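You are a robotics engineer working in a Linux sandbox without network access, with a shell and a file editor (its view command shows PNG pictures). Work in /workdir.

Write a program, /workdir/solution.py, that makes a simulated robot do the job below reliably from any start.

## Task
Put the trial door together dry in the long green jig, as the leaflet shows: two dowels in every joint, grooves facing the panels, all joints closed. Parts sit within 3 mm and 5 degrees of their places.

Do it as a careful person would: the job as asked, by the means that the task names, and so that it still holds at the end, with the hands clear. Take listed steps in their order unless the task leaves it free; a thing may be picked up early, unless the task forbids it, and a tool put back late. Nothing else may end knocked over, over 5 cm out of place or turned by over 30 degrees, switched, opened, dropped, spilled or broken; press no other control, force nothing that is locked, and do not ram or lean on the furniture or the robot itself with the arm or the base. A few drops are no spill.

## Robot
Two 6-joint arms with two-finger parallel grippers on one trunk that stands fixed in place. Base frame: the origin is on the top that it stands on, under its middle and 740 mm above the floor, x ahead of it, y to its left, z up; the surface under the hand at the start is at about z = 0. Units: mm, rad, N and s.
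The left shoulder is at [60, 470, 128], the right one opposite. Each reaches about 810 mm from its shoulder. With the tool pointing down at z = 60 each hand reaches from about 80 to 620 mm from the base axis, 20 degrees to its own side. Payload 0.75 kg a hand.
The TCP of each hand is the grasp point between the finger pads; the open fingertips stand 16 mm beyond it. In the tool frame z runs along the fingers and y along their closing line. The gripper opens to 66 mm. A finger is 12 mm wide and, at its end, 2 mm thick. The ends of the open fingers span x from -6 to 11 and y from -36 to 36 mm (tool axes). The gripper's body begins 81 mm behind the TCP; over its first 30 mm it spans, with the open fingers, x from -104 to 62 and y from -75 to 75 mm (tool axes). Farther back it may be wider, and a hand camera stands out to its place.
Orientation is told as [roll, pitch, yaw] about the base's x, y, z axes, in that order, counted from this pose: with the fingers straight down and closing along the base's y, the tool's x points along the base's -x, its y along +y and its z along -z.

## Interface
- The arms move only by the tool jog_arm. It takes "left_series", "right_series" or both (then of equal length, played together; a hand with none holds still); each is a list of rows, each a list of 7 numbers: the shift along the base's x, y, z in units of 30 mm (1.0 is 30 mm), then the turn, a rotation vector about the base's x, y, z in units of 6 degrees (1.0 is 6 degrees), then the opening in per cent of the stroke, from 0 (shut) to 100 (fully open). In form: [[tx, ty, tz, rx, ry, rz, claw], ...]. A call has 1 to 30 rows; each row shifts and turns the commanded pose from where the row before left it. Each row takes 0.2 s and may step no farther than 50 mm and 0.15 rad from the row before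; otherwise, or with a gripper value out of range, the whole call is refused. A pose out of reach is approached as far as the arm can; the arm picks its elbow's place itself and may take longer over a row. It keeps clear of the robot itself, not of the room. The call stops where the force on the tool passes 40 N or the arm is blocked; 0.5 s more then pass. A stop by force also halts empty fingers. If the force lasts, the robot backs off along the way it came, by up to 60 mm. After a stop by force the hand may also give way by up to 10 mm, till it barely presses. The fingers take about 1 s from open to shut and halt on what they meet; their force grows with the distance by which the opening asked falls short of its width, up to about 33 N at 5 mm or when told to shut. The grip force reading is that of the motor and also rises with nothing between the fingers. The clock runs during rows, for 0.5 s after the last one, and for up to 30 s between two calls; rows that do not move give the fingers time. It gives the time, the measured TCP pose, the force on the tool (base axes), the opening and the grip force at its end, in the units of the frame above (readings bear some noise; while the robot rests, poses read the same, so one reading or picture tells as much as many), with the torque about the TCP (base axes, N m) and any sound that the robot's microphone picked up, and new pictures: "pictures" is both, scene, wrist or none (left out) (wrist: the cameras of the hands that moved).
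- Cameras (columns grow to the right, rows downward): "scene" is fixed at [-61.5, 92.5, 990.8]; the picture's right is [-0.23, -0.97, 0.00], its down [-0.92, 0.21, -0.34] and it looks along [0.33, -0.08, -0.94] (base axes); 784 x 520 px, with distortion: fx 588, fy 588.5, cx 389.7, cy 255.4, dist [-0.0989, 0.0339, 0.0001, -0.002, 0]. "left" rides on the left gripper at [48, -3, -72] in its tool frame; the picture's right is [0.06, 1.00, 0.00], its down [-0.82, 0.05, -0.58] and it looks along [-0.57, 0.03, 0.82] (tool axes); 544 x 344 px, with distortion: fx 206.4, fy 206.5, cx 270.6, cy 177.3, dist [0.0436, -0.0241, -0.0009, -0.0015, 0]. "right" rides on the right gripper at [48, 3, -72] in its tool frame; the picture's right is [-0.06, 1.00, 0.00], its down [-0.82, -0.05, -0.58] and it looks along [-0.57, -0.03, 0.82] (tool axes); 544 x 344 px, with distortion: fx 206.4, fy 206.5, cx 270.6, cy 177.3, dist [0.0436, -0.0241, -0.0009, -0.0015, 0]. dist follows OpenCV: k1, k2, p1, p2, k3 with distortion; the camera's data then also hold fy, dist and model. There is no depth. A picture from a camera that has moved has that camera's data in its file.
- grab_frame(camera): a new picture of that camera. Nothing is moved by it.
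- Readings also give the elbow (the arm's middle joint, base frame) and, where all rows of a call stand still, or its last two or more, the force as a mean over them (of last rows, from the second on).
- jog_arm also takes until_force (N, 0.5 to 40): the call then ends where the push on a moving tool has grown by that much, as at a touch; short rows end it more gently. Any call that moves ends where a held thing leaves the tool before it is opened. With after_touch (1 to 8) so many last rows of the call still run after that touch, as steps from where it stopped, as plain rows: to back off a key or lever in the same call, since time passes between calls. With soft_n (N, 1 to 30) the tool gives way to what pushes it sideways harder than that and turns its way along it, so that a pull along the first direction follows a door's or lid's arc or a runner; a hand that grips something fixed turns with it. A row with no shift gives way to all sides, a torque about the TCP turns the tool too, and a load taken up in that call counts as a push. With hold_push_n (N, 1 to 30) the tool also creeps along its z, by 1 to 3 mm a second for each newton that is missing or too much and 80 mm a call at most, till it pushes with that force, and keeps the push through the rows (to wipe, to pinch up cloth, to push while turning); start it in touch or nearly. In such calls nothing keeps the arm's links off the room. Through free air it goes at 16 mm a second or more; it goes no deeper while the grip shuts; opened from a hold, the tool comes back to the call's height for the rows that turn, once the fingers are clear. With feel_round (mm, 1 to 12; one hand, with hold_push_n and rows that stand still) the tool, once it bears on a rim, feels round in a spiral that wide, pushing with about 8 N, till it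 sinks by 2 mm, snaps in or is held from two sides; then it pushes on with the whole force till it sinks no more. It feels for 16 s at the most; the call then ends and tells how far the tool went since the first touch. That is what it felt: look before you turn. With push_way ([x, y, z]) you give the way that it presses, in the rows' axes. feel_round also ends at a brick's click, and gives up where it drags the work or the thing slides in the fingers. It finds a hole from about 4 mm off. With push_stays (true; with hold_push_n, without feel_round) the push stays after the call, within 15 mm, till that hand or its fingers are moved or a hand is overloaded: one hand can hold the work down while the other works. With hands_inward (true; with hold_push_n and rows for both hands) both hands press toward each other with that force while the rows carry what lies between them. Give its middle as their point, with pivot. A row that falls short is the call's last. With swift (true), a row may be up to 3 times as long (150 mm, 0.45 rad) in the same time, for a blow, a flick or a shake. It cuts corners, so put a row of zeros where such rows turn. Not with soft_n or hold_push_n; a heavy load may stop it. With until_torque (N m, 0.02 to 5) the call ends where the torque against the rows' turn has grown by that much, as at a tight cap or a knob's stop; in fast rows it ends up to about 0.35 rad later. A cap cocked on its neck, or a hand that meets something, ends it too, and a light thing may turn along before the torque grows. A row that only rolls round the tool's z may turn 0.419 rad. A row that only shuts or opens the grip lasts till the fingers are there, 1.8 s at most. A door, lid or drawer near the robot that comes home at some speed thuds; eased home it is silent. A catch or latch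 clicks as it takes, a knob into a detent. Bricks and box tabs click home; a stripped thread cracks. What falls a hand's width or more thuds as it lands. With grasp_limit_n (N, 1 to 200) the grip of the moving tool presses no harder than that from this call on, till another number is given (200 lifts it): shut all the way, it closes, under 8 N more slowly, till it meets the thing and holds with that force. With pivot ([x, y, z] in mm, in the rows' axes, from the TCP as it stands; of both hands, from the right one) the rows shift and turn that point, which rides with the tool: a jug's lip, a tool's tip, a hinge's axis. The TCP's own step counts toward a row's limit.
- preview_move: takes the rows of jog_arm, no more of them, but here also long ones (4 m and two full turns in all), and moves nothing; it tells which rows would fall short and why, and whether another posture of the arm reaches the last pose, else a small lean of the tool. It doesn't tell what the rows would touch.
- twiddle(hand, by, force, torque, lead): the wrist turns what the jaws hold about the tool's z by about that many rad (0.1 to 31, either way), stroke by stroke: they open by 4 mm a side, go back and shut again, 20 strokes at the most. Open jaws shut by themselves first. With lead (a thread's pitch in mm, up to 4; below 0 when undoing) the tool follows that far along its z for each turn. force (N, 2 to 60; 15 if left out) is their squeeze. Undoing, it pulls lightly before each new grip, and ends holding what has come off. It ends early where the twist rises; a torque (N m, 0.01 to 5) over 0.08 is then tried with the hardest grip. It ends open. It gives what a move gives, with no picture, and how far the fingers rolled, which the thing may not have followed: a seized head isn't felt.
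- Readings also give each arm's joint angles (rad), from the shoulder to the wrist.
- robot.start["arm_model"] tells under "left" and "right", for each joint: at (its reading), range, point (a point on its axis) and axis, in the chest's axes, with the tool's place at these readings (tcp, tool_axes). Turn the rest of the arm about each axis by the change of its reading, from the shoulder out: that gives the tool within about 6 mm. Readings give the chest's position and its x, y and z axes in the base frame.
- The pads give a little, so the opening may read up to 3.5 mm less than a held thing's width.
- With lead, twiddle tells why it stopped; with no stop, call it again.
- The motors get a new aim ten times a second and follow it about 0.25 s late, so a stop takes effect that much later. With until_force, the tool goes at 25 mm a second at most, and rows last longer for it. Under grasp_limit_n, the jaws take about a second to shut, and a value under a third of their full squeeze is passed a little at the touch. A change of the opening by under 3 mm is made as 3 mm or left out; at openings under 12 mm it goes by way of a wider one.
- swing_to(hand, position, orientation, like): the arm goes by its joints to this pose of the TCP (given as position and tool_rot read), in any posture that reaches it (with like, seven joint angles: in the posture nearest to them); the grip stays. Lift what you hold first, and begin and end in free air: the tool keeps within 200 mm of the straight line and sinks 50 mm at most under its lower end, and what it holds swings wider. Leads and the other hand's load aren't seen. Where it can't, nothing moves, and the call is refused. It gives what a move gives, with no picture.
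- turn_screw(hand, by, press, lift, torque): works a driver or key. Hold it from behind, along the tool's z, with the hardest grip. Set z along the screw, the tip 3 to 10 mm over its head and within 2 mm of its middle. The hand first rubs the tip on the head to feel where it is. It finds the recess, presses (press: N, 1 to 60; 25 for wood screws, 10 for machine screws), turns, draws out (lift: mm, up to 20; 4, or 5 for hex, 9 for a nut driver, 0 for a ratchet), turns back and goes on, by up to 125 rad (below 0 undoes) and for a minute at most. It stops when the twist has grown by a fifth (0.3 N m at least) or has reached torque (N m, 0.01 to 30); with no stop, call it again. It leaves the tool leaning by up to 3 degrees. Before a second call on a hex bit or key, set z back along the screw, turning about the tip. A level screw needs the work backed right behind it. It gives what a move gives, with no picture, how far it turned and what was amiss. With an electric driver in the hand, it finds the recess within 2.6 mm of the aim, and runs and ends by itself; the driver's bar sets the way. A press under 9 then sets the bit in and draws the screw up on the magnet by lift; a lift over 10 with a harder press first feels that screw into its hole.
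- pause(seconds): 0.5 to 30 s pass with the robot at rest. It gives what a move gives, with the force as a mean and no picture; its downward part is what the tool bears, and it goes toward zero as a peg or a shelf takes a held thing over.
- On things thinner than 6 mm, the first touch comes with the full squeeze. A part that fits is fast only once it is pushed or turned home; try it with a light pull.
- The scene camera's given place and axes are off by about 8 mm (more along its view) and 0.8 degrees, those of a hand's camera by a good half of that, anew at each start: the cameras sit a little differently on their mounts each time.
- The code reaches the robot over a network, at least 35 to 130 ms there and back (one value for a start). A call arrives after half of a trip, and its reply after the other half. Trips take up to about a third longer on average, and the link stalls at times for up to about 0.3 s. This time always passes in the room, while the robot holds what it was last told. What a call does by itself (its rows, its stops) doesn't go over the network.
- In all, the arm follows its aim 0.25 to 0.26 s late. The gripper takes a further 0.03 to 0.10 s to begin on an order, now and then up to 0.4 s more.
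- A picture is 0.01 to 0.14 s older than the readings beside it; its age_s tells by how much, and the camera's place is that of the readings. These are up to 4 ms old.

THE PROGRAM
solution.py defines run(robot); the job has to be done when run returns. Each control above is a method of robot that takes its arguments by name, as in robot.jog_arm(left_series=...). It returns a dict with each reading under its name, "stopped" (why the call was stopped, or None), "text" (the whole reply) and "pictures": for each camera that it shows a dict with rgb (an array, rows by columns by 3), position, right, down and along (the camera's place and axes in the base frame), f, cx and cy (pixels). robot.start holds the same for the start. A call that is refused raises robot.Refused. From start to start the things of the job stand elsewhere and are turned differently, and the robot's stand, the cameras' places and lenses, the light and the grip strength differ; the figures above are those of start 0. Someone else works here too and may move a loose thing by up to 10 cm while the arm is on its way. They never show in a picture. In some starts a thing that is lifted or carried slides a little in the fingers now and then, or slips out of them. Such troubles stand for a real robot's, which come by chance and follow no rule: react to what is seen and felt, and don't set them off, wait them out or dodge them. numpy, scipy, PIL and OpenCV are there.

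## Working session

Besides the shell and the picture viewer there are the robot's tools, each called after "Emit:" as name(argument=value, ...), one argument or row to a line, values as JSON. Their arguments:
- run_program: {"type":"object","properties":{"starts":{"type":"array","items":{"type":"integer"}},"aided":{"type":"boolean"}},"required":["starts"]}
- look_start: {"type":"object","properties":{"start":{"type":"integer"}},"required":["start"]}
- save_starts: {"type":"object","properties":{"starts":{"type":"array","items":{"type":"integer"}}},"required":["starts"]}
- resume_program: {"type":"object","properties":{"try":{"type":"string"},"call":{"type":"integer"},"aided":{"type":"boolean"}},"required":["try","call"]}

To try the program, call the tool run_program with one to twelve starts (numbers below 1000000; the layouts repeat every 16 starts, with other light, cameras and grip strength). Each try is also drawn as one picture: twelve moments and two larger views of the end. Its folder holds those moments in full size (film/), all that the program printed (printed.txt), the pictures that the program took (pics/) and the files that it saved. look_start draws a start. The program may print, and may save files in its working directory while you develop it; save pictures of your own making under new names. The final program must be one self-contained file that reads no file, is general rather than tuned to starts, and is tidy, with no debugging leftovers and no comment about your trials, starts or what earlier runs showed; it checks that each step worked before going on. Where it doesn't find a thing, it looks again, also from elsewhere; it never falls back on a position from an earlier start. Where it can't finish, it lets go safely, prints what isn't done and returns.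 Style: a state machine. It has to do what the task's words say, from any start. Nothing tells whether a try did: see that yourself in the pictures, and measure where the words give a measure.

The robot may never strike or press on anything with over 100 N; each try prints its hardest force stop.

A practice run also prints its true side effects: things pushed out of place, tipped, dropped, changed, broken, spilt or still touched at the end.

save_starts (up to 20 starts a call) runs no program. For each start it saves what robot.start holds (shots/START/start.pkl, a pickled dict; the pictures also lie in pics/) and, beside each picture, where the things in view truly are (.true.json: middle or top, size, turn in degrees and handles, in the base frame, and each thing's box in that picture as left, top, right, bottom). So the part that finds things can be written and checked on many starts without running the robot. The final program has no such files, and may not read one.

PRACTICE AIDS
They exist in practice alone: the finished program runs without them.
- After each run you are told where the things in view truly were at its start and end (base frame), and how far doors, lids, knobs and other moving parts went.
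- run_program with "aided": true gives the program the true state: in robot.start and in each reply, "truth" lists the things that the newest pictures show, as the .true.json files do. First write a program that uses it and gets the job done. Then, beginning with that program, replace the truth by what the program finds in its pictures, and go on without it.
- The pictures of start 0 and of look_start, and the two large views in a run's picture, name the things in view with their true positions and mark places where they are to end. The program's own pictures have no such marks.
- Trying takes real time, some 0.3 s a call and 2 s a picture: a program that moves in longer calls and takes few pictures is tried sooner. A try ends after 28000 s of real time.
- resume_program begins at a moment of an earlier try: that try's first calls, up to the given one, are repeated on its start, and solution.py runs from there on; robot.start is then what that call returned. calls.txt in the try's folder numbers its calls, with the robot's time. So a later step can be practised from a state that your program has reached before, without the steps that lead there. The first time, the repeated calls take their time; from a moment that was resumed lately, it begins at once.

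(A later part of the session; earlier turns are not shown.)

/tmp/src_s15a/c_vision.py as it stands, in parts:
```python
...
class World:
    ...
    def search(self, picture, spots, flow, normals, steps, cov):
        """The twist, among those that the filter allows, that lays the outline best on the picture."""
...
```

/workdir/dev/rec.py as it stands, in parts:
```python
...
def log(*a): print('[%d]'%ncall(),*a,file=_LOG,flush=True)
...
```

```bash
cd /workdir && cat src/c_vision.py
```

```text
# ------------------------------------------------------------------------------------ vision

ALL_ROUND = unit(np.mgrid[-1:2, -1:2, -1:2].reshape(3, -1).T)


def tone(rgb):
    """Brightness and two colour contrasts, as logarithms: light and colour cast only shift them."""
    mix = np.float32([[0.2, 1.5, 0], [0.2, -1.5, 1.5], [0.2, 0, -1.5]])
    return np.log(np.asarray(rgb, np.float32) + 12) @ mix


def sample(image, spots):
    """The image's values at a two-dimensional array of pixel places."""
    return cv2.remap(image, spots.astype(np.float32), None, cv2.INTER_LINEAR, borderMode=cv2.BORDER_REPLICATE)


def rise(change, steps):
    """The part of changes in tone that goes the expected way; where none is expected, any way counts."""
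    return np.where(steps.any(-1), (change * steps).sum(-1), norm(change, axis=-1))


class Picture:
    """A camera's picture, with the arms' postures and openings at that time."""

    def __init__(self, camera, data, reply):
        self.rgb, self.hand = np.ascontiguousarray(data["rgb"]), camera if camera in SIDE else None
        self.q = {hand: read_posture(reply, hand) for hand in SIDE}
        self.opening = {hand: reply[hand + "_grip_width"] for hand in SIDE}
        self.focal = np.array([data["f"], data.get("fy", data["f"])])
        self.centre = np.array([data["cx"], data["cy"]])
        self.dist = np.array(data.get("dist", np.zeros(5)), float)
        axes = np.array([data["right"], data["down"], data["along"]]).T
        self.told = pose(data["position"], Rotation.from_matrix(axes).as_matrix())
        self.sharp = cv2.GaussianBlur(self.rgb.astype(np.float32), (0, 0), 0.6)
        self.tones = {blur: tone(cv2.GaussianBlur(self.sharp, (0, 0), blur)) for blur in (1, 2)}
        self.free = None

    def cover(self, image, hulls):
        """Fills in the outlines of convex sets of points that are given in the camera's axes."""
        for hull in hulls:
            points = hull[hull[:, 2] > 10]
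            if len(points):
                cv2.fillConvexPoly(image, cv2.convexHull(np.int32(np.round(self.pixels(points)))), 1)
        return image

    def shows(self, spots):
        u, v = np.moveaxis(np.round(spots).astype(int), -1, 0)
        return self.free[np.clip(v, 0, self.free.shape[0] - 1), np.clip(u, 0, self.free.shape[1] - 1)]

    def pixels(self, points):
        """Where points that are given in the camera's axes appear."""
        x, y = np.moveaxis(points[..., :2] / np.maximum(points[..., 2:], 1e-3), -1, 0)
        k1, k2, p1, p2, k3 = self.dist
        r2 = np.minimum(x * x + y * y, 2.9)
        scale = 1 + r2 * (k1 + r2 * (k2 + r2 * k3)) + 2 * np.clip(p1 * y + p2 * x, -0.05, 0.05)
        return np.stack([x * scale + p2 * r2, y * scale + p1 * r2], -1) * self.focal + self.centre

    def rays(self, spots):
        matrix = np.diag([*self.focal, 1.0])
        matrix[:2, 2] = self.centre
        flat = cv2.undistortPointsIter(spots.reshape(-1, 1, 2), matrix, self.dist, None, None, (3, 25, 1e-3))
        return np.c_[flat[:, 0], np.ones(len(flat))]

    def contrast(self, spots, normals, steps, blur):
        """How well edges at these places (one row for each guess) show the expected steps in tone."""
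        reach = normals * (blur + 0.5)
        change = sample(self.tones[blur], spots + reach) - sample(self.tones[blur], spots - reach)
        return np.where(self.shows(spots), np.tanh(rise(change, steps) / 0.25), 0.15).mean(-1)

    def find_edges(self, spots, normals, steps, reach):
        """For each spot: how far along its normal the expected edge lies, and whether there is one."""
        offsets = np.arange(-np.ceil(reach) - 1.5, np.ceil(reach) + 1.6, 0.5)
        line = spots[:, None] + normals[:, None] * offsets[:, None]
        along = normals[:, None, ::-1] * (1, -1)
        profile = sum(sample(self.sharp, line + along * k) for k in (-0.8, 0, 0.8)) / 3
        tones = tone(profile)
        step = rise(tones[:, 5:-1] - tones[:, 1:-5], steps[:, None])
        slope = norm(profile[:, 3:-1] - profile[:, 1:-3], axis=2)
        before, here, after = slope[:, :-2], slope[:, 1:-1], slope[:, 2:]
        peak = (here >= before) & (here > after) & (here > 5) & (step > 0.04)
        score = peak * np.minimum(step, 0.25) * np.exp(-0.5 * (offsets[3:-3] / reach) ** 2)
        best = np.arange(len(spots)), score.argmax(1)
        fine = (before - after)[best] / np.minimum((before - 2 * here + after)[best], -1e-6)
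        return offsets[3:-3][best[1]] + 0.25 * np.clip(fine, -1, 1), score[best] > 0


class Unknown:
    """Six numbers of the filter's state: a pose, corrected in its own axes, or six joint errors."""

    def __init__(self, value, first):
        self.value, self.rows = value, slice(first, first + 6)

    def corrected(self, change):
        d = change[self.rows]
        return self.value + d if self.value.ndim == 1 else self.value @ pose(d[:3], rot(d[3:]))


class Body:
    """A thing of the job.  Its place is given in the axes of its bearer: a hand, a body or None for the bench."""

    def __init__(self, shape, place, bearer):
        self.shape, self.place, self.bearer = shape, place, bearer
        self.veiled = 0.0  # a holder may hide it up to this height


class World:
    """What is known of the things, of the arms' errors and of the cameras' mounts."""

    OFFSET = np.array([1.2, 1.2, 1.2, 3, 3, 3]) * DEG
    DRIFT = np.array([0.06, 0.06, 0.06, 0.1, 0.1, 0.1]) * DEG
    JITTER = np.array([0.035, 0.035, 0.04, 0.06, 0.06, 0.06]) * DEG

    def __init__(self, scene, mounts, postures):
        self.unknowns, self.cov, self.bodies = [], np.zeros((0, 0)), []
        self.random = np.random.default_rng(0)
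        self.q = dict(postures)
        self.scene = self.unknown(scene, np.zeros(6))
        self.mount = {h: self.unknown(mounts[h], [4, 4, 6] + [0.3 * DEG] * 3) for h in SIDE}
        self.errors = {h: [self.unknown(np.zeros(6), spread) for spread in (self.OFFSET, self.DRIFT, self.JITTER)]
                       for h in SIDE}

    def unknown(self, value, spread):
        self.unknowns.append(Unknown(value, len(self.cov)))
        self.cov = np.pad(self.cov, (0, 6))
        self.cov[-6:, -6:] = np.diag(np.square(spread))
        return self.unknowns[-1]

    def add(self, shape, place, spread, bearer=None):
        self.bodies.append(Body(shape, self.unknown(place, spread), bearer))
        return self.bodies[-1]

    def state(self):
        return {u: u.value for u in self.unknowns}, self.cov.copy(), dict(self.q), list(self.bodies)

    def restore(self, state):
        values, cov, q, bodies = state
        self.unknowns, self.cov, self.q, self.bodies = list(values), cov.copy(), dict(q), list(bodies)
        for unknown, value in values.items():
            unknown.value = value

    def best_of(self, fit, options):
        """Tries a fit with each option, keeps the outcome of the one that scores best and tells that score."""
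        before, outcomes = self.state(), []
        for option in options:
            outcomes.append((fit(option), self.state()))
            self.restore(before)
        score, state = max(outcomes, key=lambda outcome: outcome[0])
        self.restore(state)
        return score

    def fade(self, unknown, keep, added):
        self.cov[unknown.rows] *= np.reshape(keep, (-1, 1))
        self.cov[:, unknown.rows] *= keep
        self.cov[unknown.rows, unknown.rows] += added

    def moved(self, hand, q):
        """Takes a new posture of an arm; its small errors change with the way it has gone."""
        if np.array_equal(q, self.q[hand]):
            return
        _, drift, jitter = self.errors[hand]
        change = np.abs(q - self.q[hand])
        for error, spread, keep in ((drift, self.DRIFT, np.exp(-norm(change) / 0.5 - change / 0.05)),
                                    (jitter, self.JITTER, np.exp(-change / 0.001))):
            error.value = error.value * keep
            self.fade(error, keep, np.diag(spread**2 * (1 - keep**2)))
        self.q[hand] = q

    def loosen(self, body, spread, about=(0, 0, 0), keep=1.0):
        """Allows that a body has shifted and turned, in its own axes, about a point of it."""
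        A = adjoint(pose(about))
        self.fade(body.place, keep, A @ np.diag(np.square(spread)) @ A.T)

    def put(self, body, bearer, place, spread, about=(0, 0, 0)):
        """Hands a body over to a new bearer, in whose axes the place is given."""
        body.bearer, body.place.value, body.veiled = bearer, place, 0.0
        self.loosen(body, spread, about, keep=0.0)

    def turn_about(self, body):
        """Gives a body the axes of its twin that is turned half round."""
        body.place.value = body.place.value @ HALF_TURN
        self.fade(body.place, np.array([-1.0, -1, 1, -1, -1, 1]), 0.0)

    def joint_error(self, hand):
        return sum(error.value for error in self.errors[hand])

    def tool(self, hand):
        return forward(hand, self.q[hand] + self.joint_error(hand))[0]

    def place(self, body):
        """The pose of a body or of any other bearer in the base frame."""
        if isinstance(body, Body):
            return self.place(body.bearer) @ body.place.value
        return self.tool(body) if body else np.eye(4)

    def chain(self, bearer, unknown):
        """A pose in the base frame, and its twist for a change of each number of the state."""
        T, A = np.eye(4), np.zeros((6, len(self.cov)))
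        if isinstance(bearer, Body):
            T, A = self.chain(bearer.bearer, bearer.place)
        elif bearer:
            T, axes = forward(bearer, self.q[bearer] + self.joint_error(bearer))
            for error in self.errors[bearer]:
                A[:, error.rows] = axes
        T = T @ unknown.value
        A[:, unknown.rows] = adjoint(T)
        return T, A

    def camera(self, picture):
        for hand in SIDE:
            self.moved(hand, picture.q[hand])
        return self.chain(picture.hand, self.mount.get(picture.hand, self.scene))

    def mask(self, picture):
        """Marks the pixels that the robot does not cover."""
        robot, view = np.zeros(picture.rgb.shape[:2], np.uint8), inv(self.camera(picture)[0])
        for hand, opening in picture.opening.items():
            if hand != picture.hand:
                balls = arm_balls(hand, self.q[hand] + self.joint_error(hand), opening)[:, None]
                picture.cover(robot, apply(view, balls[..., :3]) + balls[..., 3:] * ALL_ROUND)
                continue
            for sign in (1, -1):
                line = picture.pixels(apply(inv(self.mount[hand].value), finger_outline(sign, opening)))
                base, low = line[0] - (0, 6), line[-1] + 3 * (line[-1] - line[-2])
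                outline = [base + (sign * 600, 0), base, *line, low, low + (sign * 600, 0)]
                cv2.fillPoly(robot, [np.int32(np.round(outline))], 1)
        robot[[0, -1]] = robot[:, [0, -1]] = 1
        picture.free = cv2.dilate(robot, cv2.getStructuringElement(cv2.MORPH_ELLIPSE, (7, 7))) == 0
        return picture

    def view(self, picture, body):
        """A body's pose in the camera's axes, and its twist in its own axes for each number of the state."""
        (camera, by_camera), (place, by_place) = self.camera(picture), self.chain(body.bearer, body.place)
        return inv(camera) @ place, adjoint(inv(place)) @ (by_place - by_camera)

    def cast(self, eye, rays):
        """Depth, paint and unsigned normal of what the rays hit."""
        depth = np.where(rays[:, 2] < -1e-3, (eye[2] + 5) / np.maximum(-rays[:, 2], 1e-3), 1e6)
        x, y, _ = (eye + rays * depth[:, None]).T
        paint = np.where((x > 0) & (x < 490) & (np.abs(y) < 480), BENCH, BACKDROP)
        normal = np.tile(Z, (len(rays), 1))
        for body in self.bodies:
            T = self.place(body)
            far, colour, face = body.shape.cast(apply(inv(T), eye), rays @ T[:3, :3])
            hit = far < depth
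            depth[hit], paint[hit] = far[hit], colour[hit]
            normal[hit] = 0.3 if body.shape is DOWEL else np.abs(T[:3, face[hit]].T)
        return depth, paint, normal

    def outline(self, picture, body):
        """The points on a body's edges that should show well, with their normals and steps in tone.

        The step is zero where it cannot be foreseen: at a dowel, before the backdrop, between two upright faces.
        """
        camera, view = self.camera(picture)[0], self.view(picture, body)[0]
        points, ways = body.shape.edges(inv(view)[:3, 3])
        seen = apply(view, points)
        spots = picture.pixels(seen)
        along = picture.pixels(apply(view, points + 0.2 * ways)) - spots
        normals = unit(along)[:, ::-1] * (1, -1)
        rows = np.flatnonzero((seen[:, 2] > 20) & (norm(seen[:, :2], axis=1) < 1.5 * seen[:, 2])
                              & picture.shows(spots))
        rows = rows[self.cast(camera[:3, 3], seen[rows] @ camera[:3, :3].T)[0] > 1 - 0.3 / seen[rows, 2]]
        cells = np.c_[np.round(spots[rows] / (1.5 if body.shape is DOWEL else 2.5)), np.round(ways[rows])]
        rows = rows[np.unique(cells, axis=0, return_index=True)[1]]
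        if not len(rows):
            return points[rows], normals[rows], np.zeros((0, 3))
        beside = spots[rows] + normals[rows] * np.array([-2.2, -0.3, 0.3, 2.2])[:, None, None]
        _, paint, facing = self.cast(camera[:3, 3], picture.rays(beside) @ camera[:3, :3].T)
        looks = np.c_[tone(COLOURS[paint] * (0.55 + 0.45 * facing[:, 2:])), 0.15 * facing[:, :2]]
        paint, changes = paint.reshape(4, -1), np.diff(looks.reshape(4, -1, 5), axis=0)
        before, size, after = norm(changes, axis=2)
        good = (size > 0.12) & (np.maximum(before, after) < 0.6 * size) & (paint != VAGUE).all(0)
        good &= apply(camera, seen[rows])[:, 2] > body.veiled + 3
        steps = changes[1, :, :3]
        foreseen = (norm(steps, axis=1) > 0.12) & ~np.isin(paint[1:3], (BACKDROP, BEECH)).any(0)
        foreseen &= (paint[1:3] != SAGE).all(0) | (paint[1:3] == BENCH).any(0)
        return points[rows[good]], normals[rows[good]], (unit(steps) * foreseen[:, None])[good]

    @staticmethod
    def flow(picture, view, points):
        """Where a body's points appear, and how that changes with a twist of the body."""
        spots = picture.pixels(apply(view, points))
        moved = np.stack([points + 0.01 * e for e in np.eye(3)] + [points + np.cross(1e-4 * e, points)
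                                                                   for e in np.eye(3)])
        change = (picture.pixels(apply(view, moved)) - spots) / np.repeat([0.01, 1e-4], 3)[:, None, None]
        return spots, np.moveaxis(change, 0, -1)

    def search(self, picture, spots, flow, normals, steps, cov):
        """The twist, among those that the filter allows, that lays the outline best on the picture."""
        rows = self.random.permutation(len(spots))[:400]
        spots, flow, normals, steps = spots[rows], flow[rows], normals[rows], steps[rows]
        root = np.linalg.cholesky(cov + 1e-14 * np.eye(6))
        flow = np.float32(flow @ root).reshape(-1, 6).T
        guesses = self.random.normal(size=(2500, 6)) * self.random.uniform(0.2, 1.5, (2500, 1))
        for blur in (2, 2, 2, 1, 1, 1):
            moved = np.float32(spots) + (np.float32(guesses) @ flow).reshape(len(guesses), -1, 2)
            score = picture.contrast(moved, np.float32(normals), steps, blur) - 0.004 * (guesses**2).sum(1)
            best = guesses[np.argsort(-score)[:20]]
            scatter = self.random.normal(size=(300, 20)) @ (best - best.mean(0)) / 8
            guesses = np.vstack([best, best[self.random.integers(0, 6, 300)] + scatter])
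        return root @ best[0]

    def observe(self, picture, body, need=0.5):
        """Fits a body to a picture.  Tells the share of its outline that was found, and the outline's size.

        The filter takes the fit only if that share is as large as needed.
        """
        view, A = self.view(picture, body)
        start = [Unknown(u.value, u.rows.start) for u in self.unknowns]
        gain, shift = self.cov @ A.T, np.zeros(6)
        cov = A @ gain
        points, normals, steps = self.outline(picture, body)
        if len(points) < 8:
            return 0.0, 0
        slack = adjoint(pose(points.mean(0))) * np.repeat([0.1, 0.001], 3)
        cov += slack @ slack.T
        spots, flow = self.flow(picture, view, points)
        doubt = np.sqrt(np.percentile(np.einsum("nik,kl,nil->n", flow, cov, flow), 80))

        def settle(twist):
            change = gain @ np.linalg.solve(cov, twist)
            for unknown, was in zip(self.unknowns, start):
                unknown.value = was.corrected(change)

        if doubt > 1.3:
            shift = self.search(picture, spots, flow, normals, steps, cov)
        for reach in (3, 2, 1.5):
            if doubt > 1.3 and reach != 2:
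                settle(shift)
                points, normals, steps = self.outline(picture, body)
                if len(points) < 8:
                    settle(0 * shift)
                    return 0.0, 0
            spots, flow = self.flow(picture, view @ pose(shift[:3], rot(shift[3:])), points)
            offset, found = picture.find_edges(spots, normals, steps, reach)
            J = np.einsum("ni,nik->nk", normals, flow)
            target = offset + J @ shift
            for _ in range(6):
                weight = found / (1 + ((target - J @ shift) / (0.3 * reach)) ** 2) / 0.8**2
                information = J.T @ (J * weight[:, None])
                shift = np.linalg.solve(information + inv(cov), J.T @ (weight * target))
        share = np.mean(found & (np.abs(target - J @ shift) < 0.8))
        settle(shift * (share >= need))
        if share >= need:
            self.cov -= gain @ np.linalg.solve(np.eye(6) + information @ cov, information) @ gain.T
            self.cov = (self.cov + self.cov.T) / 2
        return share, len(points)

    def see_fingers(self, picture):
        """Finds how a camera sits on its hand from the outline of the open fingers."""
        mount, share = self.mount[picture.hand], np.linspace(0.15, 0.85, 12)[:, None]
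        points, ways, signs = [], [], []
        for sign in (1, -1):
            back, ridge, front, rear, low = finger_outline(sign, picture.opening[picture.hand])
            for a, b in (((back + ridge) / 2, ridge), (front, rear), (rear, (rear + low) / 2)):
                points.append(a + share * (b - a))
                ways.append(np.tile(sign * unit(b - a), (len(share), 1)))
        points, ways = np.vstack(points), np.vstack(ways)
        view, A = inv(mount.value), -adjoint(mount.value)
        gain = self.cov[:, mount.rows] @ A.T
        cov = A @ gain[mount.rows] + np.diag(np.repeat([0.1, 0.002], 3) ** 2)
        spots, flow = self.flow(picture, view, points)
        normals = unit(picture.pixels(apply(view, points + ways)) - spots)[:, ::-1] * (-1, 1)
        steps = np.tile(np.float32([1, 0, 0]), (len(points), 1))
        picture.free = np.ones(picture.rgb.shape[:2], bool)
        shift = self.search(picture, spots, flow, normals, steps, cov)
        for reach in (3, 2, 1.5):
            spots, flow = self.flow(picture, view @ pose(shift[:3], rot(shift[3:])), points)
            offset, found = picture.find_edges(spots, normals, steps, reach)
            J = np.einsum("ni,nik->nk", normals, flow)
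            target = offset + J @ shift
            for _ in range(6):
                weight = found / (1 + ((target - J @ shift) / (0.3 * reach)) ** 2) / 0.8**2
                information = J.T @ (J * weight[:, None])
                shift = np.linalg.solve(information + inv(cov), J.T @ (weight * target))
        share = np.mean(found & (np.abs(target - J @ shift) < 0.8))
        if share >= 0.6:
            change = gain @ np.linalg.solve(cov, shift)
            for unknown in self.unknowns:
                unknown.value = unknown.corrected(change)
            self.cov -= gain @ np.linalg.solve(np.eye(6) + information @ cov, information) @ gain.T
        return share
```

```bash
cd /workdir && cat src/a_core.py src/b_shapes.py; cat dev/mk.py dev/rec.py dev/go.py
```

```text
"""Dry assembly of the trial door: two rails, three uprights, two panels and twelve dowels.

The shapes of the parts are known; their places are found in pictures.  One Kalman filter holds
the poses of all things together with the errors of the arms' joints and of the cameras' mounts,
and every picture refines it by the edges that it shows.  A state machine works down the leaflet.
Units are mm and rad.  Poses are 4 x 4 matrices in the base frame.
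"""
from collections import Counter
from itertools import product, takewhile

import cv2
import numpy as np
from numpy.linalg import inv, norm
from scipy.spatial.distance import cdist
from scipy.spatial.transform import Rotation

# ---------------------------------------------------------------------------------- geometry

X, Y, Z = np.eye(3)
DEG = np.pi / 180


def rot(vector):
    return cv2.Rodrigues(np.asarray(vector, float))[0]


def rotvec(matrix):
    return Rotation.from_matrix(matrix[:3, :3]).as_rotvec()


def pose(position=(0, 0, 0), rotation=np.eye(3)):
    T = np.eye(4)
    T[:3, :3], T[:3, 3] = rotation, position
    return T


def turn(vector, about=(0, 0, 0)):
    return pose(about - rot(vector) @ about, rot(vector))


def apply(T, points):
    return points @ T[:3, :3].T + T[:3, 3]


def adjoint(T):
    """Takes a small shift and turn from T's own axes into those that T is given in."""
    A = np.kron(np.eye(2), T[:3, :3])
    A[:3, 3:] = np.cross(T[:3, 3], T[:3, :3].T).T
    return A


def difference(goal, now):
    """The shift and the turn, in base axes, that lead from one pose to another."""
    return np.r_[goal[:3, 3] - now[:3, 3], rotvec(goal[:3, :3] @ now[:3, :3].T)]


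def span(a, b):
    """How far apart two poses are, a turn being counted by the way that the wrist goes."""
    cosine = ((a[:3, :3] * b[:3, :3]).sum() - 1) / 2
    return max(norm(a[:3, 3] - b[:3, 3]), 220 * np.arccos(np.clip(cosine, -1, 1)))


def shifted(T, d):
    """The pose that has this difference from another."""
    return pose(T[:3, 3] + d[:3], rot(d[3:]) @ T[:3, :3])


def straight(start, goal, step):
    """Poses along the straight way to a goal, at most a step apart."""
    count = int(span(goal, start) / step) + 1
    return [shifted(start, difference(goal, start) * (k + 1) / count) for k in range(count)]


def unit(v):
    return v / (norm(v, axis=-1, keepdims=True) + 1e-12)


def box_distance(points, half):
    """How far points lie outside a box round the origin; below zero inside it."""
    outside = np.abs(points) - half
    return norm(np.maximum(outside, 0), axis=-1) + np.minimum(outside.max(-1), 0)


def raised(T, height):
    return pose(height * Z) @ T


HALF_TURN = turn(Z * np.pi)

# -------------------------------------------------------------------------------- kinematics

SIDE = {"left": 1, "right": -1}
OTHER = {"left": "right", "right": "left"}
TOOL_DOWN = np.diag([-1.0, 1.0, -1.0])
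UPPER_ARM, FOREARM, HAND = np.array([60.0, 0, 300]), 300.0, 199.7


def shoulder(hand):
    return np.array([60.0, 470 * SIDE[hand], 128])


def forward(hand, q):
    """The tool's pose, and for each of the six joints the twist of its axis (as columns)."""
    roll = -SIDE[hand] * Z
    links = (0 * Z, UPPER_ARM, FOREARM * Z, 0 * Z, 0 * Z, HAND * Z)
    point, R, points, axes = shoulder(hand), np.eye(3), [], []
    for axis, angle, link in zip((roll, Y, Y, roll, Y, roll), q, links):
        points.append(point)
        axes.append(R @ axis)
        R = R @ rot(axis * angle)
        point = point + R @ link
    return pose(point, R), np.c_[np.cross(points, axes), axes].T


def effects(hand, q, point):
    """The shift of a point that rides with the tool, and the turn, that each joint gives (as columns)."""
    tool, axes = forward(hand, q)
    return adjoint(pose(-apply(tool, point))) @ axes


def inverse(hand, T):
    """Joint angles for a tool pose, elbow up; the arm is stretched toward what it cannot reach."""
    sign, upper = -SIDE[hand], norm(UPPER_ARM)
    wrist = T[:3, 3] - HAND * T[:3, 2] - shoulder(hand)
    bend = np.arccos(np.clip((wrist @ wrist - upper**2 - FOREARM**2) / (2 * upper * FOREARM), -1, 1))
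    waist = np.arctan2(wrist[1], wrist[0])
    lean = np.arctan2(norm(wrist[:2]), wrist[2])
    lean -= np.arctan2(FOREARM * np.sin(bend), upper + FOREARM * np.cos(bend))
    crank = np.arctan2(UPPER_ARM[0], UPPER_ARM[2])
    R = (rot(Z * waist) @ rot(Y * (lean + bend))).T @ T[:3, :3]
    return np.array([sign * waist, lean - crank, bend + crank, sign * np.arctan2(R[1, 2], R[0, 2]),
                     np.arccos(np.clip(R[2, 2], -1, 1)), sign * np.arctan2(R[2, 1], -R[2, 0])])


def elbow(hand, q):
    return shoulder(hand) + rot(-SIDE[hand] * Z * q[0]) @ rot(Y * q[1]) @ UPPER_ARM


def comfortable(hand, q, spare=0.0):
    """Whether a posture has so many degrees of travel to spare, and its elbow keeps off the wall on the left."""
    low, high = np.array([(26, -120, 15, -165), (150, 120, 121, 165)])
    within = (q[2:] / DEG > low + spare) & (q[2:] / DEG < high - spare)
    return within.all() and elbow(hand, q)[1] < 502


def read_pose(reply, hand):
    tilt = Rotation.from_euler("xyz", reply[hand + "_tool_rot"]).as_matrix()
    return pose(reply[hand + "_position"], tilt @ TOOL_DOWN)


def read_posture(reply, hand):
    """The joint readings, refined by the finer reading of the tool's pose."""
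    q = np.delete(reply[hand + "_joint angles"], 2)
    weight = np.repeat([1 / 150, 2.0], 3)
    J, off = effects(hand, q, 0 * Z) * weight[:, None], difference(read_pose(reply, hand), forward(hand, q)[0])
    return q + np.linalg.solve(J.T @ J + np.eye(6), J.T @ (weight * off))


def pointing(heading, tilt=0.0):
    """The tool's axes when its camera looks toward a heading and the fingers are tilted that way too."""
    return rot(Z * heading * DEG) @ rot(-Y * tilt * DEG) @ TOOL_DOWN


# ------------------------------------------------------------------------------------ shapes
# A shape's origin is the middle of its underside: x is through the door, y along it and z up.

THICK, WIDE, GROOVE_DEEP = 12.0, 42.0, 5.0
RAIL_LONG, RAIL_HIGH, UPRIGHT_LONG = 346.0, 42.0, 180.0
PANEL_THICK, PANEL_WIDE, PANEL_HIGH = 5.0, 118.0, 189.0
DOWEL_THICK, DOWEL_LONG = 6.0, 35.0
JOINTS, HOLES = (152.0, 0.0, -152.0), (10.0, -10.0)
RAIL_BORE, UPRIGHT_BORE = 15.0, 21.0
JIG_PLATE, JIG_FLOOR, JIG_TOP = 9.0, 12.0, 36.0
HOLDER_FLOOR, HOLDER_TOP = 5.0, 36.0
RACK_TOP, RACK_FLOOR, RACK_PITCH = 20.0, 8.0, 28.0

BENCH, WOOD, GREEN, WHITE, GREY, SAGE, HOLE, BEECH, VAGUE, BACKDROP = range(10)
COLOURS = np.array([(165, 125, 95), (195, 142, 80), (110, 150, 115), (240, 232, 222), (160, 152, 145),
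                    (145, 170, 130), (40, 30, 20), (230, 190, 140), (0, 0, 0), (165, 125, 95)], float)


def box(paint, x, y, z):
    """Each extent is a pair of limits, or one number for a half width about zero."""
    return np.array([np.sort(e) if np.ndim(e) else (-e, e) for e in (x, y, z)], float).T, paint


def hole(y, z):
    return y, z - 0.05, z + 0.05, DOWEL_THICK / 2, HOLE


class Shape:
    """Boxes and upright cylinders (y, bottom, top, radius, paint), with points along their edges."""

    def __init__(self, paint, boxes=(), pegs=()):
        self.paint, self.boxes, self.pegs = paint, list(boxes), list(pegs)
        limits = [b for b, _ in boxes] + [box(0, r, (y - r, y + r), (a, b))[0] for y, a, b, r, _ in pegs]
        self.limits = np.array([np.min(limits, (0, 1)), np.max(limits, (0, 1))])
        self.size = self.limits[1] - self.limits[0]
        self.footprint = np.ptp([b for b, p in boxes if p == paint] or limits, (0, 1))[:2]
        self.corners = np.stack(np.meshgrid(*self.limits.T), -1).reshape(-1, 3)
        points, ways = [], []
        for (low, high), _ in boxes:
            for axis in range(3):
                count = int((high - low)[axis] / 1.5)
                for u, v in ((0, 0), (0, 1), (1, 0), (1, 1)):
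                    share = np.c_[(np.arange(count) + 0.5) / max(count, 1), np.full((count, 2), (u, v))]
                    points.append(low + np.roll(share, axis, 1) * (high - low))
                    ways.append(np.tile(np.eye(3)[axis], (count, 1)))
        ring = np.array([rot(Z * a) @ X for a in np.arange(24) * 15 * DEG])
        for y, _, top, radius, colour in pegs:
            if colour == HOLE:
                points.append(ring * radius + (0, y, top))
                ways.append(np.cross(Z, ring))
        self.points = np.vstack(points + [np.zeros((0, 3))])
        self.ways = np.vstack(ways + [np.zeros((0, 3))])

    def distance(self, points):
        return box_distance(points - self.limits.mean(0), self.size / 2)

    def edges(self, eye):
        """Points on the edges and their directions; a dowel's outline depends on the eye's place."""
        points, ways = [self.points], [self.ways]
        for y, bottom, top, radius, colour in self.pegs:
            if colour == HOLE:
                continue
            toward = (eye - y * Y) * (1, 1, 0)
            half = np.arccos(min(radius / norm(toward), 1))
            heights = np.arange(bottom + 1, top - 0.5, 0.7)[:, None]
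            for angle in (half, -half):
                points.append(y * Y + rot(Z * angle) @ unit(toward) * radius * 1.001 + heights * Z)
                ways.append(np.tile(Z, (len(heights), 1)))
            ring = np.array([rot(Z * a) @ unit(toward) for a in np.linspace(-1.2, 1.2, 9)])
            for level, sign in ((top, -1), (top, 1), (bottom, 1)):
                points.append(sign * ring * radius + (0, y, level))
                ways.append(np.cross(Z, ring))
        return np.vstack(points), np.vstack(ways)

    def cast(self, eye, rays):
        """For each ray: how far along it the shape is hit, the paint there and the face's axis."""
        slope = 1 / np.where(np.abs(rays) < 1e-9, 1e-9, rays)
        depth, paint, face = np.full(len(rays), np.inf), np.zeros(len(rays), int), np.zeros(len(rays), int)

        def slabs(limits, rows):
            a, b = (limits[0] - eye) * slope[rows], (limits[1] - eye) * slope[rows]
            return np.minimum(a, b), np.maximum(a, b)

        def enter(near, far, colour):
            first = near.max(1)
            hit = (first < far.min(1)) & (first > 0) & (first < depth[rows])
            depth[rows[hit]], paint[rows[hit]], face[rows[hit]] = first[hit], colour, near.argmax(1)[hit]

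        near, far = slabs(self.limits, slice(None))
        rows = np.flatnonzero(np.maximum(near.max(1), 0) < far.min(1))
        if len(rows):
            for limits, colour in self.boxes:
                enter(*slabs(limits, rows), colour)
            for y, bottom, top, radius, colour in self.pegs:
                near, far = slabs(np.array([bottom * Z, top * Z]), rows)
                flat, off = rays[rows, :2], eye[:2] - (0, y)
                a, b = (flat**2).sum(1) + 1e-12, flat @ off
                root = np.sqrt(np.maximum(b * b - a * (off @ off - radius**2), 0))
                near[:, :2], far[:, :2] = ((-b - root) / a)[:, None], ((-b + root) / a)[:, None]
                enter(near, far, colour)
        return depth, paint, face


def rail_shape(groove_up):
    half, floor = RAIL_LONG / 2, RAIL_HIGH - GROOVE_DEEP
    cheeks = [box(WHITE, (3 * s, 6 * s), half, (0, RAIL_HIGH)) for s in (1, -1)]
    if not groove_up:
        return Shape(WHITE, cheeks + [box(WHITE, 3, half, (GROOVE_DEEP, RAIL_HIGH))])
    return Shape(WHITE, cheeks + [box(GREY, 3, half, (0, floor))],
                 [hole(y + dy, floor) for y in JOINTS for dy in HOLES])


def upright_shape(grooves):
    """A muntin has two grooves; a stile has one, on its +y side."""
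    half = WIDE / 2
    core = (-half + GROOVE_DEEP * (grooves == 2), half - GROOVE_DEEP)
    cheeks = [box(WHITE, (3 * s, 6 * s), half, (0, UPRIGHT_LONG)) for s in (1, -1)]
    return Shape(WHITE, cheeks + [box(WHITE, 3, core, (0, UPRIGHT_LONG))],
                 [hole(y, UPRIGHT_LONG) for y in HOLES])


JIG = Shape(GREEN, [box(GREEN, 20.2, 200.2, (JIG_PLATE, JIG_TOP)), box(WOOD, 39.5, 200.2, (0, JIG_PLATE))]
            + [box(VAGUE, x, y, (JIG_TOP, JIG_TOP + 0.1))
               for x, y in ((8.3, 175), (20, (174, 177.5)), (20, (-174, -177.5)))])
RACK = Shape(WOOD, [box(WOOD, 12, 175.5, (0, RACK_TOP))])
FULL_RACK = Shape(WOOD, RACK.boxes, [(RACK_PITCH * (i - 5.5), RACK_TOP, RACK_FLOOR + DOWEL_LONG - 0.7, DOWEL_THICK / 2,
                                      BEECH) for i in range(12)])
LOWER_RAIL, UPPER_RAIL = rail_shape(True), rail_shape(False)
STILE, MUNTIN = UPRIGHTS = upright_shape(1), upright_shape(2)
ANY_UPRIGHT = Shape(WHITE, [box(WHITE, THICK / 2, WIDE / 2, (0, UPRIGHT_LONG))], STILE.pegs)
PANEL = Shape(SAGE, [box(SAGE, PANEL_THICK / 2, PANEL_WIDE / 2, (0, PANEL_HIGH))])
DOWEL = Shape(BEECH, pegs=[(0, 0.7, DOWEL_LONG - 0.7, DOWEL_THICK / 2, BEECH)])

# The outline of the finger on the +y side as its camera sees it, from the pad's plane, in tool axes.
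FINGER = np.array([(15.5, 14.6, -20), (8.2, 0.7, 16), (8.2, 0, 16), (-2, 0, 16), (-13.2, 3.1, -20)])
FINGERTIP, PALM = np.array([(3.0, 0, 16), (10, 0, -75)])
PALM_RIBS = np.array([(12.6, 0, -73), (-12.6, 0, -73)])  # the palm is open between them


def finger_outline(sign, opening):
    return (FINGER + Y * opening / 2) * (1, sign, 1)


# Rows of balls (centre and radius) that cover a finger and the rest of the hand, in tool axes.
FINGER_BALLS = np.vstack([np.linspace(*row) for row in (
    ((1, 1.5, 13.5, 3), (-12, 13, -45, 11), 10), ((5, 1.5, 13.5, 3), (14, 13, -45, 11), 10),
    ((1, 9, -25, 8), (1, 14, -70, 13), 4), ((-12, 14, -65, 13), (14, 14, -65, 13), 2))])
HAND_BALLS = np.vstack([np.linspace(*row) for row in (
    ((-10, -65, -92, 13), (-10, 65, -92, 13), 9), ((10, -65, -92, 13), (10, 65, -92, 13), 9),
    ((53, 0, -81, 15), (25, 0, -100, 12), 3), ((-30, 0, -125, 34), (-80, 0, -128, 34), 3),
    ((0, 0, -125, 38), (0, 0, -HAND, 38), 4))])


def arm_balls(hand, q, opening):
    """Balls in the base frame that cover an arm."""
    tool, middle = forward(hand, q)[0], elbow(hand, q)
    finger = FINGER_BALLS + (0, opening / 2, 0, 0)
    balls = np.vstack([finger, finger * (1, -1, 1, 1), HAND_BALLS])
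    balls[:, :3] = apply(tool, balls[:, :3])
    return np.vstack([balls, np.linspace(balls[-1], (*middle, 42), 9),
                      np.linspace((*middle, 50), (*shoulder(hand), 60), 6)])

"""mk.py script [try call]: builds solution.py from src, the recorder and a dev script."""
import sys,glob,pickle,base64
s=''.join(open(f).read() for f in sorted(glob.glob('/workdir/src/[a-z]_*.py')))
if len(sys.argv)>1:
    s+=open('/workdir/dev/rec.py').read()+open(sys.argv[1]).read()
if len(sys.argv)>2:
    ck=pickle.loads(b''.join(open(f,'rb').read() for f in sorted(glob.glob(f'/workdir/runs/{sys.argv[2]}/ck.*'))))[1]; n=int(sys.argv[3])
    s+='\nRESUME=(%d,%r)\n'%(n,base64.b64encode(ck[n]))
open('/workdir/solution.py','w').write(s); compile(s,'solution','exec')


import pickle, time, traceback, io, base64, zlib
np.set_printoptions(precision=2,suppress=True,linewidth=200)
_LOG=open('log.txt','w')
_REC=[]
_BASE=[0]
_T0=[0]; CAP=6000
def ncall(): return _BASE[0]+len(_REC)-1
def log(*a): print('[%d]'%ncall(),*a,file=_LOG,flush=True)
def fmt(T): return '%s %s'%(np.round(T[:3,3],1),np.round(Rotation.from_matrix(T[:3,:3]).as_euler('xyz',degrees=True),2))
def fd(d): return np.round(np.r_[d[:3],d[3:]/DEG],2)
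def extra(t): return [l for l in t.split('\n') if not l.startswith(('left_','right_','chest','time_s')) and 'joints allow' not in l]
class Recorder:
    def __init__(s,robot): s._r=robot; s.start=robot.start; s.Refused=robot.Refused; _REC.append(('start',{},robot.start))
    def __getattr__(s,n):
        def f(**k):
            if len(_REC)<3: _T0[0]=time.time()
            if time.time()-_T0[0]>CAP: raise SystemError('real time is up')
            r=getattr(s._r,n)(**k); _REC.append((n,k,r))
            if r.get('stopped'): log('STOP',r['stopped'][:150])
            return r
        return f
class _P(pickle.Pickler):
    def persistent_id(s,o):
        if isinstance(o,Recorder): return 'ROBOT'
        if isinstance(o,Shape) or (isinstance(o,type) and o.__module__==Shape.__module__):
            return next(k for k,v in globals().items() if v is o)
def dumps(o):
    b=io.BytesIO(); _P(b).dump(o); return zlib.compress(b.getvalue(),1)
_CK={}
def save(o,name=''):
    _CK[ncall()]=dumps(o); log('CHECKPOINT',name)
def resume(robot):
    class U(pickle.Unpickler):
        def persistent_load(s,k): return robot if k=='ROBOT' else globals()[k]
    _BASE[0]=RESUME[0]
    return U(io.BytesIO(zlib.decompress(base64.b64decode(RESUME[1])))).load()
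def _pack():
    out=[]
    for n,k,r in _REC:
        r=dict(r); r['pictures']={c:dict(p,rgb=cv2.imencode('.png',np.ascontiguousarray(p['rgb']))[1]) for c,p in (r.get('pictures') or {}).items()}
        out.append((n,k,r))
    for name,o in (('rec',out),('ck',(_BASE[0],_CK))):
        b=pickle.dumps(o)
        for i in range(0,len(b),30000000): open('%s.%02d'%(name,i//30000000),'wb').write(b[i:i+30000000])
def recorded(main):
    def run(robot):
        t0=time.time()
        try: main(Recorder(robot))
        except Exception: log(traceback.format_exc()); print(traceback.format_exc()[-300:])
        log('real',time.time()-t0); _pack()
    return run
PEEK=False
def peek(job):
    if PEEK and job.piece.support.shape is not LOWER_RAIL or job.piece.shape is UPPER_RAIL:
        for h in (OTHER[job.hand],job.hand): job.rig.robot.grab_frame(camera=h)
        save(job)
@recorded
def run(robot):
    if 'RESUME' in globals():
        job=resume(robot)
        if 'time_s' in robot.start: job.rig.take(robot.start)
    else: job=Job(robot)
    try: job.run()
    finally:
        print('state',job.state,job.piece and job.piece.name,'done',len(job.done))
```

```bash
cd /workdir && cat dev/splay.py; timeout 250 python3 dev/splay.py 045 | cut -c1-220; ls runs | sed 's/_.*//' | uniq -c | tail -8
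```

```text
"""splay.py RUNNO...: lower dowels' press offsets along y against the uprights' tries"""
import sys,glob,re
for a in sys.argv[1:]:
  for d in sorted(glob.glob('/workdir/runs/%s_*'%a)):
    P={}; name=''
    for l in open(d+'/log.txt'):
        m=re.search(r'CHECKPOINT \w+ (.*) t=',l)
        if m: name=m[1]
        v=[[float(x) for x in m.split()] for m in re.findall(r'\[([-\d. e]+)\]',l)[1:]]
        if 'under' in name:
            k=name.split('the ')[1]
            if '] touch' in re.sub(' +',' ',l): t=v[0][1]
            if 'left at' in l: P[k]=P.get(k,'')+' (%4.1f %4.1f)'%(t,v[0][1])
        elif name in P:
            if re.search(r'\] +lower \[',l): P[name]+=' | %.1f,%.1f: %.1f'%tuple(v[0][:3])
            elif re.search(r'\] +lower \(',l): P[name]+=' %.1f'%v[0][2]
    for k in P:
        if '|' in P[k]: print(d[-2:],k[:6],P[k][:150])
49 left s  (-0.4 -0.8) (-0.7 -0.3) | -0.0,0.2: 18.3 16.9
49 muntin  (-0.8 -0.9) (-0.3 -0.3) | -0.3,1.8: 20.6 20.5 19.3 | 0.4,-0.2: 21.1 18.4 17.5
49 right   ( 0.7  0.6) ( 1.1 -0.1) | -0.3,-1.2: 20.9 17.5
50 left s  ( 0.2  0.1) ( 0.0  0.3) | 1.4,0.8: 18.9 17.9
50 muntin  ( 0.7  0.1) ( 0.2 -0.4) | 0.4,0.3: 20.7 18.0
50 right   ( 0.1  0.4) (-0.2  0.2) | -0.2,0.8: 17.5 15.9
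51 left s  (-0.5 -0.7) ( 0.2 -0.1) | 0.4,-0.3: 19.4 18.5 18.2 | -0.5,0.6: 19.1 17.8
51 muntin  ( 0.2  0.2) (-0.5 -0.7) | -0.2,-0.0: 20.9 18.2 16.4
51 right   (-0.0 -0.1) ( 0.7  0.8) | -0.6,-0.3: 18.0 17.1
52 left s  ( 0.3 -0.2) ( 0.0  0.2) | 0.7,-0.3: 19.7 17.8
52 muntin  (-0.1 -0.3) (-0.3 -0.1) | 0.8,0.1: 20.7 18.0
52 right   ( 0.3  0.2) ( 0.6  0.7) | 0.9,-0.0: 17.9 14.7
53 left s  (-0.5 -0.5) (-0.2  0.1) | -0.1,-0.2: 17.4 15.8
53 muntin  ( 0.4 -1.2) (-0.4  0.2) | -1.0,0.3: 20.6 20.5 20.2 | 0.5,-1.7: 19.9 19.6 17.9
53 right   ( 0.5  0.1) (-0.4  0.7) | 0.9,-1.6: 20.4 20.4 20.1 | 1.0,-0.0: 18.5 17.2
54 left s  ( 0.0  0.0) ( 0.3  0.2) | 0.2,-0.1: 18.0 16.5
54 muntin  (-1.1 -0.1) (-0.7  0.8) | 1.0,-0.4: 20.8 18.1
54 right   ( 0.2  0.4) ( 0.4  0.4) | 1.2,-1.9: 20.3 17.8
55 left s  ( 0.9 -0.9) (-0.1  0.2) | 0.1,0.2: 18.0 16.4
55 muntin  ( 0.6  0.0) (-0.6 -0.7) | 0.3,-0.5: 18.2 17.5
55 right   (-0.6  0.1) (-0.0  0.6) | 1.3,-0.9: 20.9 17.6
56 left s  (-0.2  0.2) (-0.9 -0.0) | -0.1,-0.3: 18.0 16.7
56 muntin  (-0.0 -0.6) (-0.4  0.3) | 0.3,-0.4: 19.9 17.8
56 right   ( 0.1 -0.4) ( 0.2  0.3) | 0.3,-0.3: 18.2 15.1
57 left s  (-0.5 -0.0) (-0.1  0.0) | 1.5,-1.4: 19.9 18.6 18.0
57 muntin  ( 0.2 -0.5) ( 1.0  0.5) | 0.3,-0.2: 19.8 17.7
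57 right   ( 0.1 -0.7) (-0.1 -0.0) | 0.5,0.2: 19.1 17.0
59 left s  (-0.6  0.2) ( 0.5 -0.3) | -0.3,0.2: 18.0 17.8
59 muntin  ( 0.3 -0.5) ( 0.3 -0.0) | 1.5,-2.3: 18.6 15.3
59 right   ( 1.2  1.1) (-0.7  0.5) | 0.8,-0.9: 19.6 19.4 19.4 | -0.4,-2.3: 19.9 19.4 19.2 | -0.2,-1.7: 20.8 19.5 19.1 | -0.6,0.0: 19.1 19.0 18.9 | 0.5,-0.1: 19.
60 left s  ( 0.4  0.3) ( 0.2 -0.3) | 0.3,-0.5: 18.2 16.6
60 muntin  ( 0.1 -0.3) (-0.5  0.1) | 0.5,-0.6: 19.2 18.0
60 right   ( 0.4  0.1) ( 0.3  0.3) | 0.9,-0.5: 21.0 17.8
      1 038
      1 039
      1 040
     12 041
      2 042
      2 043
      1 044
     12 045
```

```bash
cd /workdir && cat > dev/entry.py <<'E'
import sys,glob,re,numpy as np,collections
num=lambda s:[float(x) for x in re.findall(r'-?\d+\.?\d*(?:e[-+]?\d+)?',s)]
T=collections.defaultdict(list); S=collections.defaultdict(list); R=collections.defaultdict(list)
for run in sys.argv[1:]:
  for d in sorted(glob.glob(f'runs/{run}_*')):
    try: L=open(d+'/log.txt').read().split('\n')
    except: continue
    name=None; h=None; state=None
    for l in L:
        m=re.search(r'CHECKPOINT (\w+) (.*) t=',l)
        if m:
            if state=='lower' and h is not None: T[(name,m[1])].append(h)
            state=m[1]; name=re.sub(r' the .*','',m[2]); name='upright' if 'stile' in name or 'muntin' in name else 'panel' if 'panel' in name else name; h=None
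        if '  lower (' in l: h=num(re.search(r'\) \[(.*?)\]',l)[1])[2]
        if '  seen [' in l: S[name].append(num(re.search(r'seen \[(.*?)\]',l)[1])[2])
        m=re.search(r'  look \[(.*?)\]',l)
        if m and state in('poise','lift') and len(num(m[1]))>2: R[name].append(num(m[1])[2])
np.set_printoptions(precision=1,linewidth=200,suppress=True)
for k in sorted(T):
    v=np.sort(T[k]); print(k,len(v),v if len(v)<24 else (v[:8],v[len(v)//2],v[-12:]))
for k in S:
    v=np.sort(S[k]); print('seen',k,len(v),v if len(v)<24 else (v[:5],v[len(v)//2],v[-14:]))
np.set_printoptions(precision=2)
for k in R:
    v=np.sort(R[k]); print('rail share',k,len(v),v[:14],np.percentile(v,[2,5,10,50]))
E
python3 dev/entry.py 040 041 042 043 044 045
```

```text
('bottom rail', 'give_up') 1 [14.3]
('bottom rail', 'push') 29 (array([11.2, 11.9, 12.6, 12.7, 12.8, 12.8, 12.8, 12.8]), np.float64(13.69), array([14.2, 14.6, 14.6, 14.7, 14.9, 15. , 15.1, 15.3, 15.3, 16.3, 16.7, 21.1]))
('dowel in', 'lift') 1 [23.5]
('dowel in', 'push') 86 (array([ 9.2, 10.3, 10.9, 11. , 11.3, 11.6, 11.9, 12.5]), np.float64(16.07), array([18. , 18. , 18.2, 18.4, 18.6, 18.6, 18.8, 18.8, 18.8, 18.9, 18.9, 19. ]))
('dowel under', 'lift') 10 [13.6 13.7 13.9 14.4 14.5 14.5 14.7 14.7 15.  15.1]
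('dowel under', 'push') 133 (array([ 9.2,  9.3, 10. , 10.1, 10.6, 10.6, 10.7, 10.7]), np.float64(12.32), array([12.8, 12.8, 12.9, 12.9, 12.9, 12.9, 12.9, 13. , 13. , 13.1, 13.1, 13.1]))
('panel', 'lift') 25 (array([3.2, 3.3, 3.8, 3.9, 3.9, 4. , 4.2, 4.6]), np.float64(5.78), array([ 5.9,  6. ,  6.2,  6.4, 10.1, 10.5, 11.3, 11.4, 11.5, 11.6, 12.6, 14.8]))
('panel', 'push') 43 (array([-0.5,  0.1,  0.2,  0.4,  0.6,  0.7,  0.8,  0.8]), np.float64(2.02), array([2.4, 2.5, 2.6, 2.6, 2.7, 2.7, 2.7, 2.9, 2.9, 3. , 3. , 3. ]))
('top rail', 'lift') 2 [12.3 12.5]
('top rail', 'thread') 11 [ 9.9 10.1 10.3 10.4 10.6 10.6 10.8 10.9 11.  11.3 11.4]
('upright', 'lift') 39 (array([18.2, 18.2, 18.3, 18.5, 18.6, 18.6, 18.7, 18.7]), np.float64(18.97), array([19.3, 19.4, 19.4, 19.6, 19.6, 19.8, 19.9, 20.1, 20.1, 20.1, 20.2, 20.5]))
('upright', 'push') 59 (array([14.1, 14.2, 14.7, 14.8, 15.1, 15.2, 15.3, 15.5]), np.float64(17.05), array([17.9, 17.9, 17.9, 18. , 18. , 18. , 18. , 18. , 18.1, 18.1, 18.1, 18.2]))
seen top rail 11 [ 7.9  9.1  9.1  9.7  9.8  9.9 10.3 10.3 10.4 10.8 11.1]
seen bottom rail 29 (array([-2.1, -0.7, -0.5, -0.4, -0.4]), np.float64(-0.1), array([-0.1, -0.1, -0. ,  0. ,  0.1,  0.3,  2.3, 12.5, 12.7, 12.8, 12.8, 12.9, 12.9, 13. ]))
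seen upright 59 (array([1.2, 1.5, 5.4, 6.6, 6.7]), np.float64(14.45), array([16.1, 16.2, 16.2, 16.2, 16.3, 16.4, 16.4, 16.4, 16.5, 17. , 17.4, 17.6, 18.2, 18.5]))
seen panel 43 (array([-0.9, -0.4, -0.3, -0.3, -0.3]), np.float64(0.3), array([1.2, 1.3, 1.4, 1.5, 1.5, 1.6, 1.6, 1.7, 2.2, 2.2, 2.2, 2.3, 2.6, 5.6]))
rail share top rail 34 [0. 0. 0. 0. 0. 0. 0. 0. 0. 0. 0. 0. 0. 0.] [0. 0. 0. 0.]
rail share dowel under 313 [0.35 0.38 0.38 0.38 0.4  0.4  0.42 0.42 0.43 0.43 0.43 0.44 0.44 0.44] [0.42 0.45 0.57 0.85]
rail share upright 307 [0.11 0.14 0.17 0.29 0.36 0.38 0.4  0.41 0.42 0.43 0.48 0.5  0.5  0.5 ] [0.4  0.54 0.61 0.76]
rail share panel 164 [0.04 0.06 0.06 0.07 0.08 0.08 0.09 0.1  0.1  0.11 0.12 0.12 0.12 0.12] [0.07 0.1  0.16 0.71]
rail share dowel in 130 [0. 0. 0. 0. 0. 0. 0. 0. 0. 0. 0. 0. 0. 0.] [0. 0. 0. 0.]
```

```bash
cd /workdir && for d in runs/04[0-5]_*; do awk -v d=$(basename $d) '/CHECKPOINT/ && /t=/{st=$3; under=($0 ~ /under/)} under && /  look \[/{if(st=="lift"){print d, "  before", prev, "\n      ", low1, "\n      ", low2, "\n       after", $0}; prev=$0} /  lower \(/{low1=low2; low2=$0}' $d/log.txt; done | cut -c1-170
```

```text
045_start48   before [242]   look [0.92 0.82 0.96] 
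       [244]   lower () [ 0.14  0.39 13.68 -0.62  0.67  0.06] [-2.2  -3.99 10.96] 
       [245]   lower (1.2, 1.2, 0.0) [ 0.73  0.94 13.71 -0.59  0.6   0.07] [-2.96 -5.54 10.21] 
       after [249]   look [0.93 0.81 0.38]
045_start48   before [252]   look [0.93 0.82 0.42] 
       [254]   lower () [ 0.05 -0.44 13.9  -0.56  0.15 -0.16] [-5.37 -8.32  7.82] 
       [255]   lower (1.2, 1.2, 0.0) [ 0.47  0.09 13.87 -0.59 -0.05 -0.15] [-1.82 -3.7  10.19] 
       after [259]   look [0.93 0.81 0.35]
045_start48   before [274]   look [0.93 0.82 0.46] 
       [276]   lower () [-0.42  1.04 14.38 -0.52  0.08  0.18] [ 3.14  5.15 15.68] 
       [277]   lower (1.2, 1.2, 0.0) [-0.08  1.47 14.42 -0.62  0.16  0.04] [ 1.75  1.9  14.63] 
       after [281]   look [0.93 0.81 0.45]
045_start48   before [331]   look [0.94 0.82 0.65] 
       [333]   lower () [-1.02  0.22 14.59 -0.84 -0.25 -0.14] [ 1.76  3.41 16.35] 
       [334]   lower (1.2, 1.2, 0.0) [-0.53  0.4  14.66 -1.1  -0.27 -0.05] [ 0.3   0.45 13.35] 
       after [338]   look [0.93 0.82 0.64]
045_start48   before [388]   look [0.94 0.8  0.64] 
       [390]   lower () [-0.78 -0.77 14.61 -0.77  0.05 -0.06] [-5.29 -9.4   8.93] 
       [391]   lower (1.2, 1.2, 0.0) [-0.38  0.06 14.48 -0.83  0.03 -0.13] [ -5.97 -10.38   6.96] 
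       after [395]   look [0.93 0.79 0.67]
045_start48   before [445]   look [0.94 0.81 0.63] 
       [447]   lower () [-0.51 -1.2  13.33 -1.34  0.69 -0.17] [ -6.23 -10.95   8.71] 
       [448]   lower (1.2, 1.2, 0.0) [-0.3  -0.53 13.55 -1.43  0.82 -0.46] [ 1.13  0.77 14.42] 
       after [452]   look [0.93 0.8  0.43]
045_start48   before [711]   look [0.92 0.83 0.74] 
       [682]   lower (1.2, 1.2, 0.0) [ 0.42 -0.1   9.26 -1.21  0.21 -0.1 ] [-3.22 -5.33  2.57] 
       [713]   lower () [ 0.65  0.63 12.11 -0.49  0.62 -0.2 ] [-0.29 -0.36  7.25] 
       after [753]   look [0.91 0.83 0.58]
045_start48   before [755]   look [0.89 0.83 0.63] 
       [713]   lower () [ 0.65  0.63 12.11 -0.49  0.62 -0.2 ] [-0.29 -0.36  7.25] 
       [757]   lower () [-0.54 -0.47 10.03 -0.36  0.86 -0.89] [-3.76 -4.24  8.95] 
       after [799]   look [0.89 0.84 0.67]
045_start48   before [849]   look [0.91 0.83 0.74] 
       [851]   lower () [-1.32  1.46 15.16  0.42 -0.13  0.31] [-3.11 -3.43  8.64] 
       [852]   lower (1.2, 1.2, 0.0) [-1.23  1.25 15.08  0.31 -0.1   0.5 ] [-0.91 -1.52  9.63] 
       after [856]   look [0.92 0.82 0.64]
045_start48   before [906]   look [0.91 0.82 0.71] 
       [908]   lower () [-0.94  0.98 14.57  0.47 -0.08  0.15] [-4.8  -5.14 10.1 ] 
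       [909]   lower (1.2, 1.2, 0.0) [-1.31  0.91 14.46  0.36 -0.08 -0.03] [-3.86 -4.93  8.33] 
       after [913]   look [0.91 0.82 0.64]
045_start48   before [963]   look [0.9  0.82 0.74] 
       [965]   lower () [-1.19  1.47 15.07  0.71 -0.3   0.15] [-3.49 -3.61  9.72] 
       [966]   lower (1.2, 1.2, 0.0) [-1.92  1.69 15.04  0.68 -0.19  0.13] [-2.61 -3.26 10.9 ] 
       after [970]   look [0.9  0.83 0.63]
045_start48   before [1020]   look [0.93 0.82 0.73] 
       [1022]   lower () [-1.48  1.05 14.92 -0.5  -0.15  0.07] [-3.79 -4.01  8.46] 
       [1023]   lower (1.2, 1.2, 0.0) [-1.6   1.18 14.7  -0.62 -0.24 -0.01] [-2.49 -4.19  7.81] 
       after [1027]   look [0.91 0.81 0.63]
```

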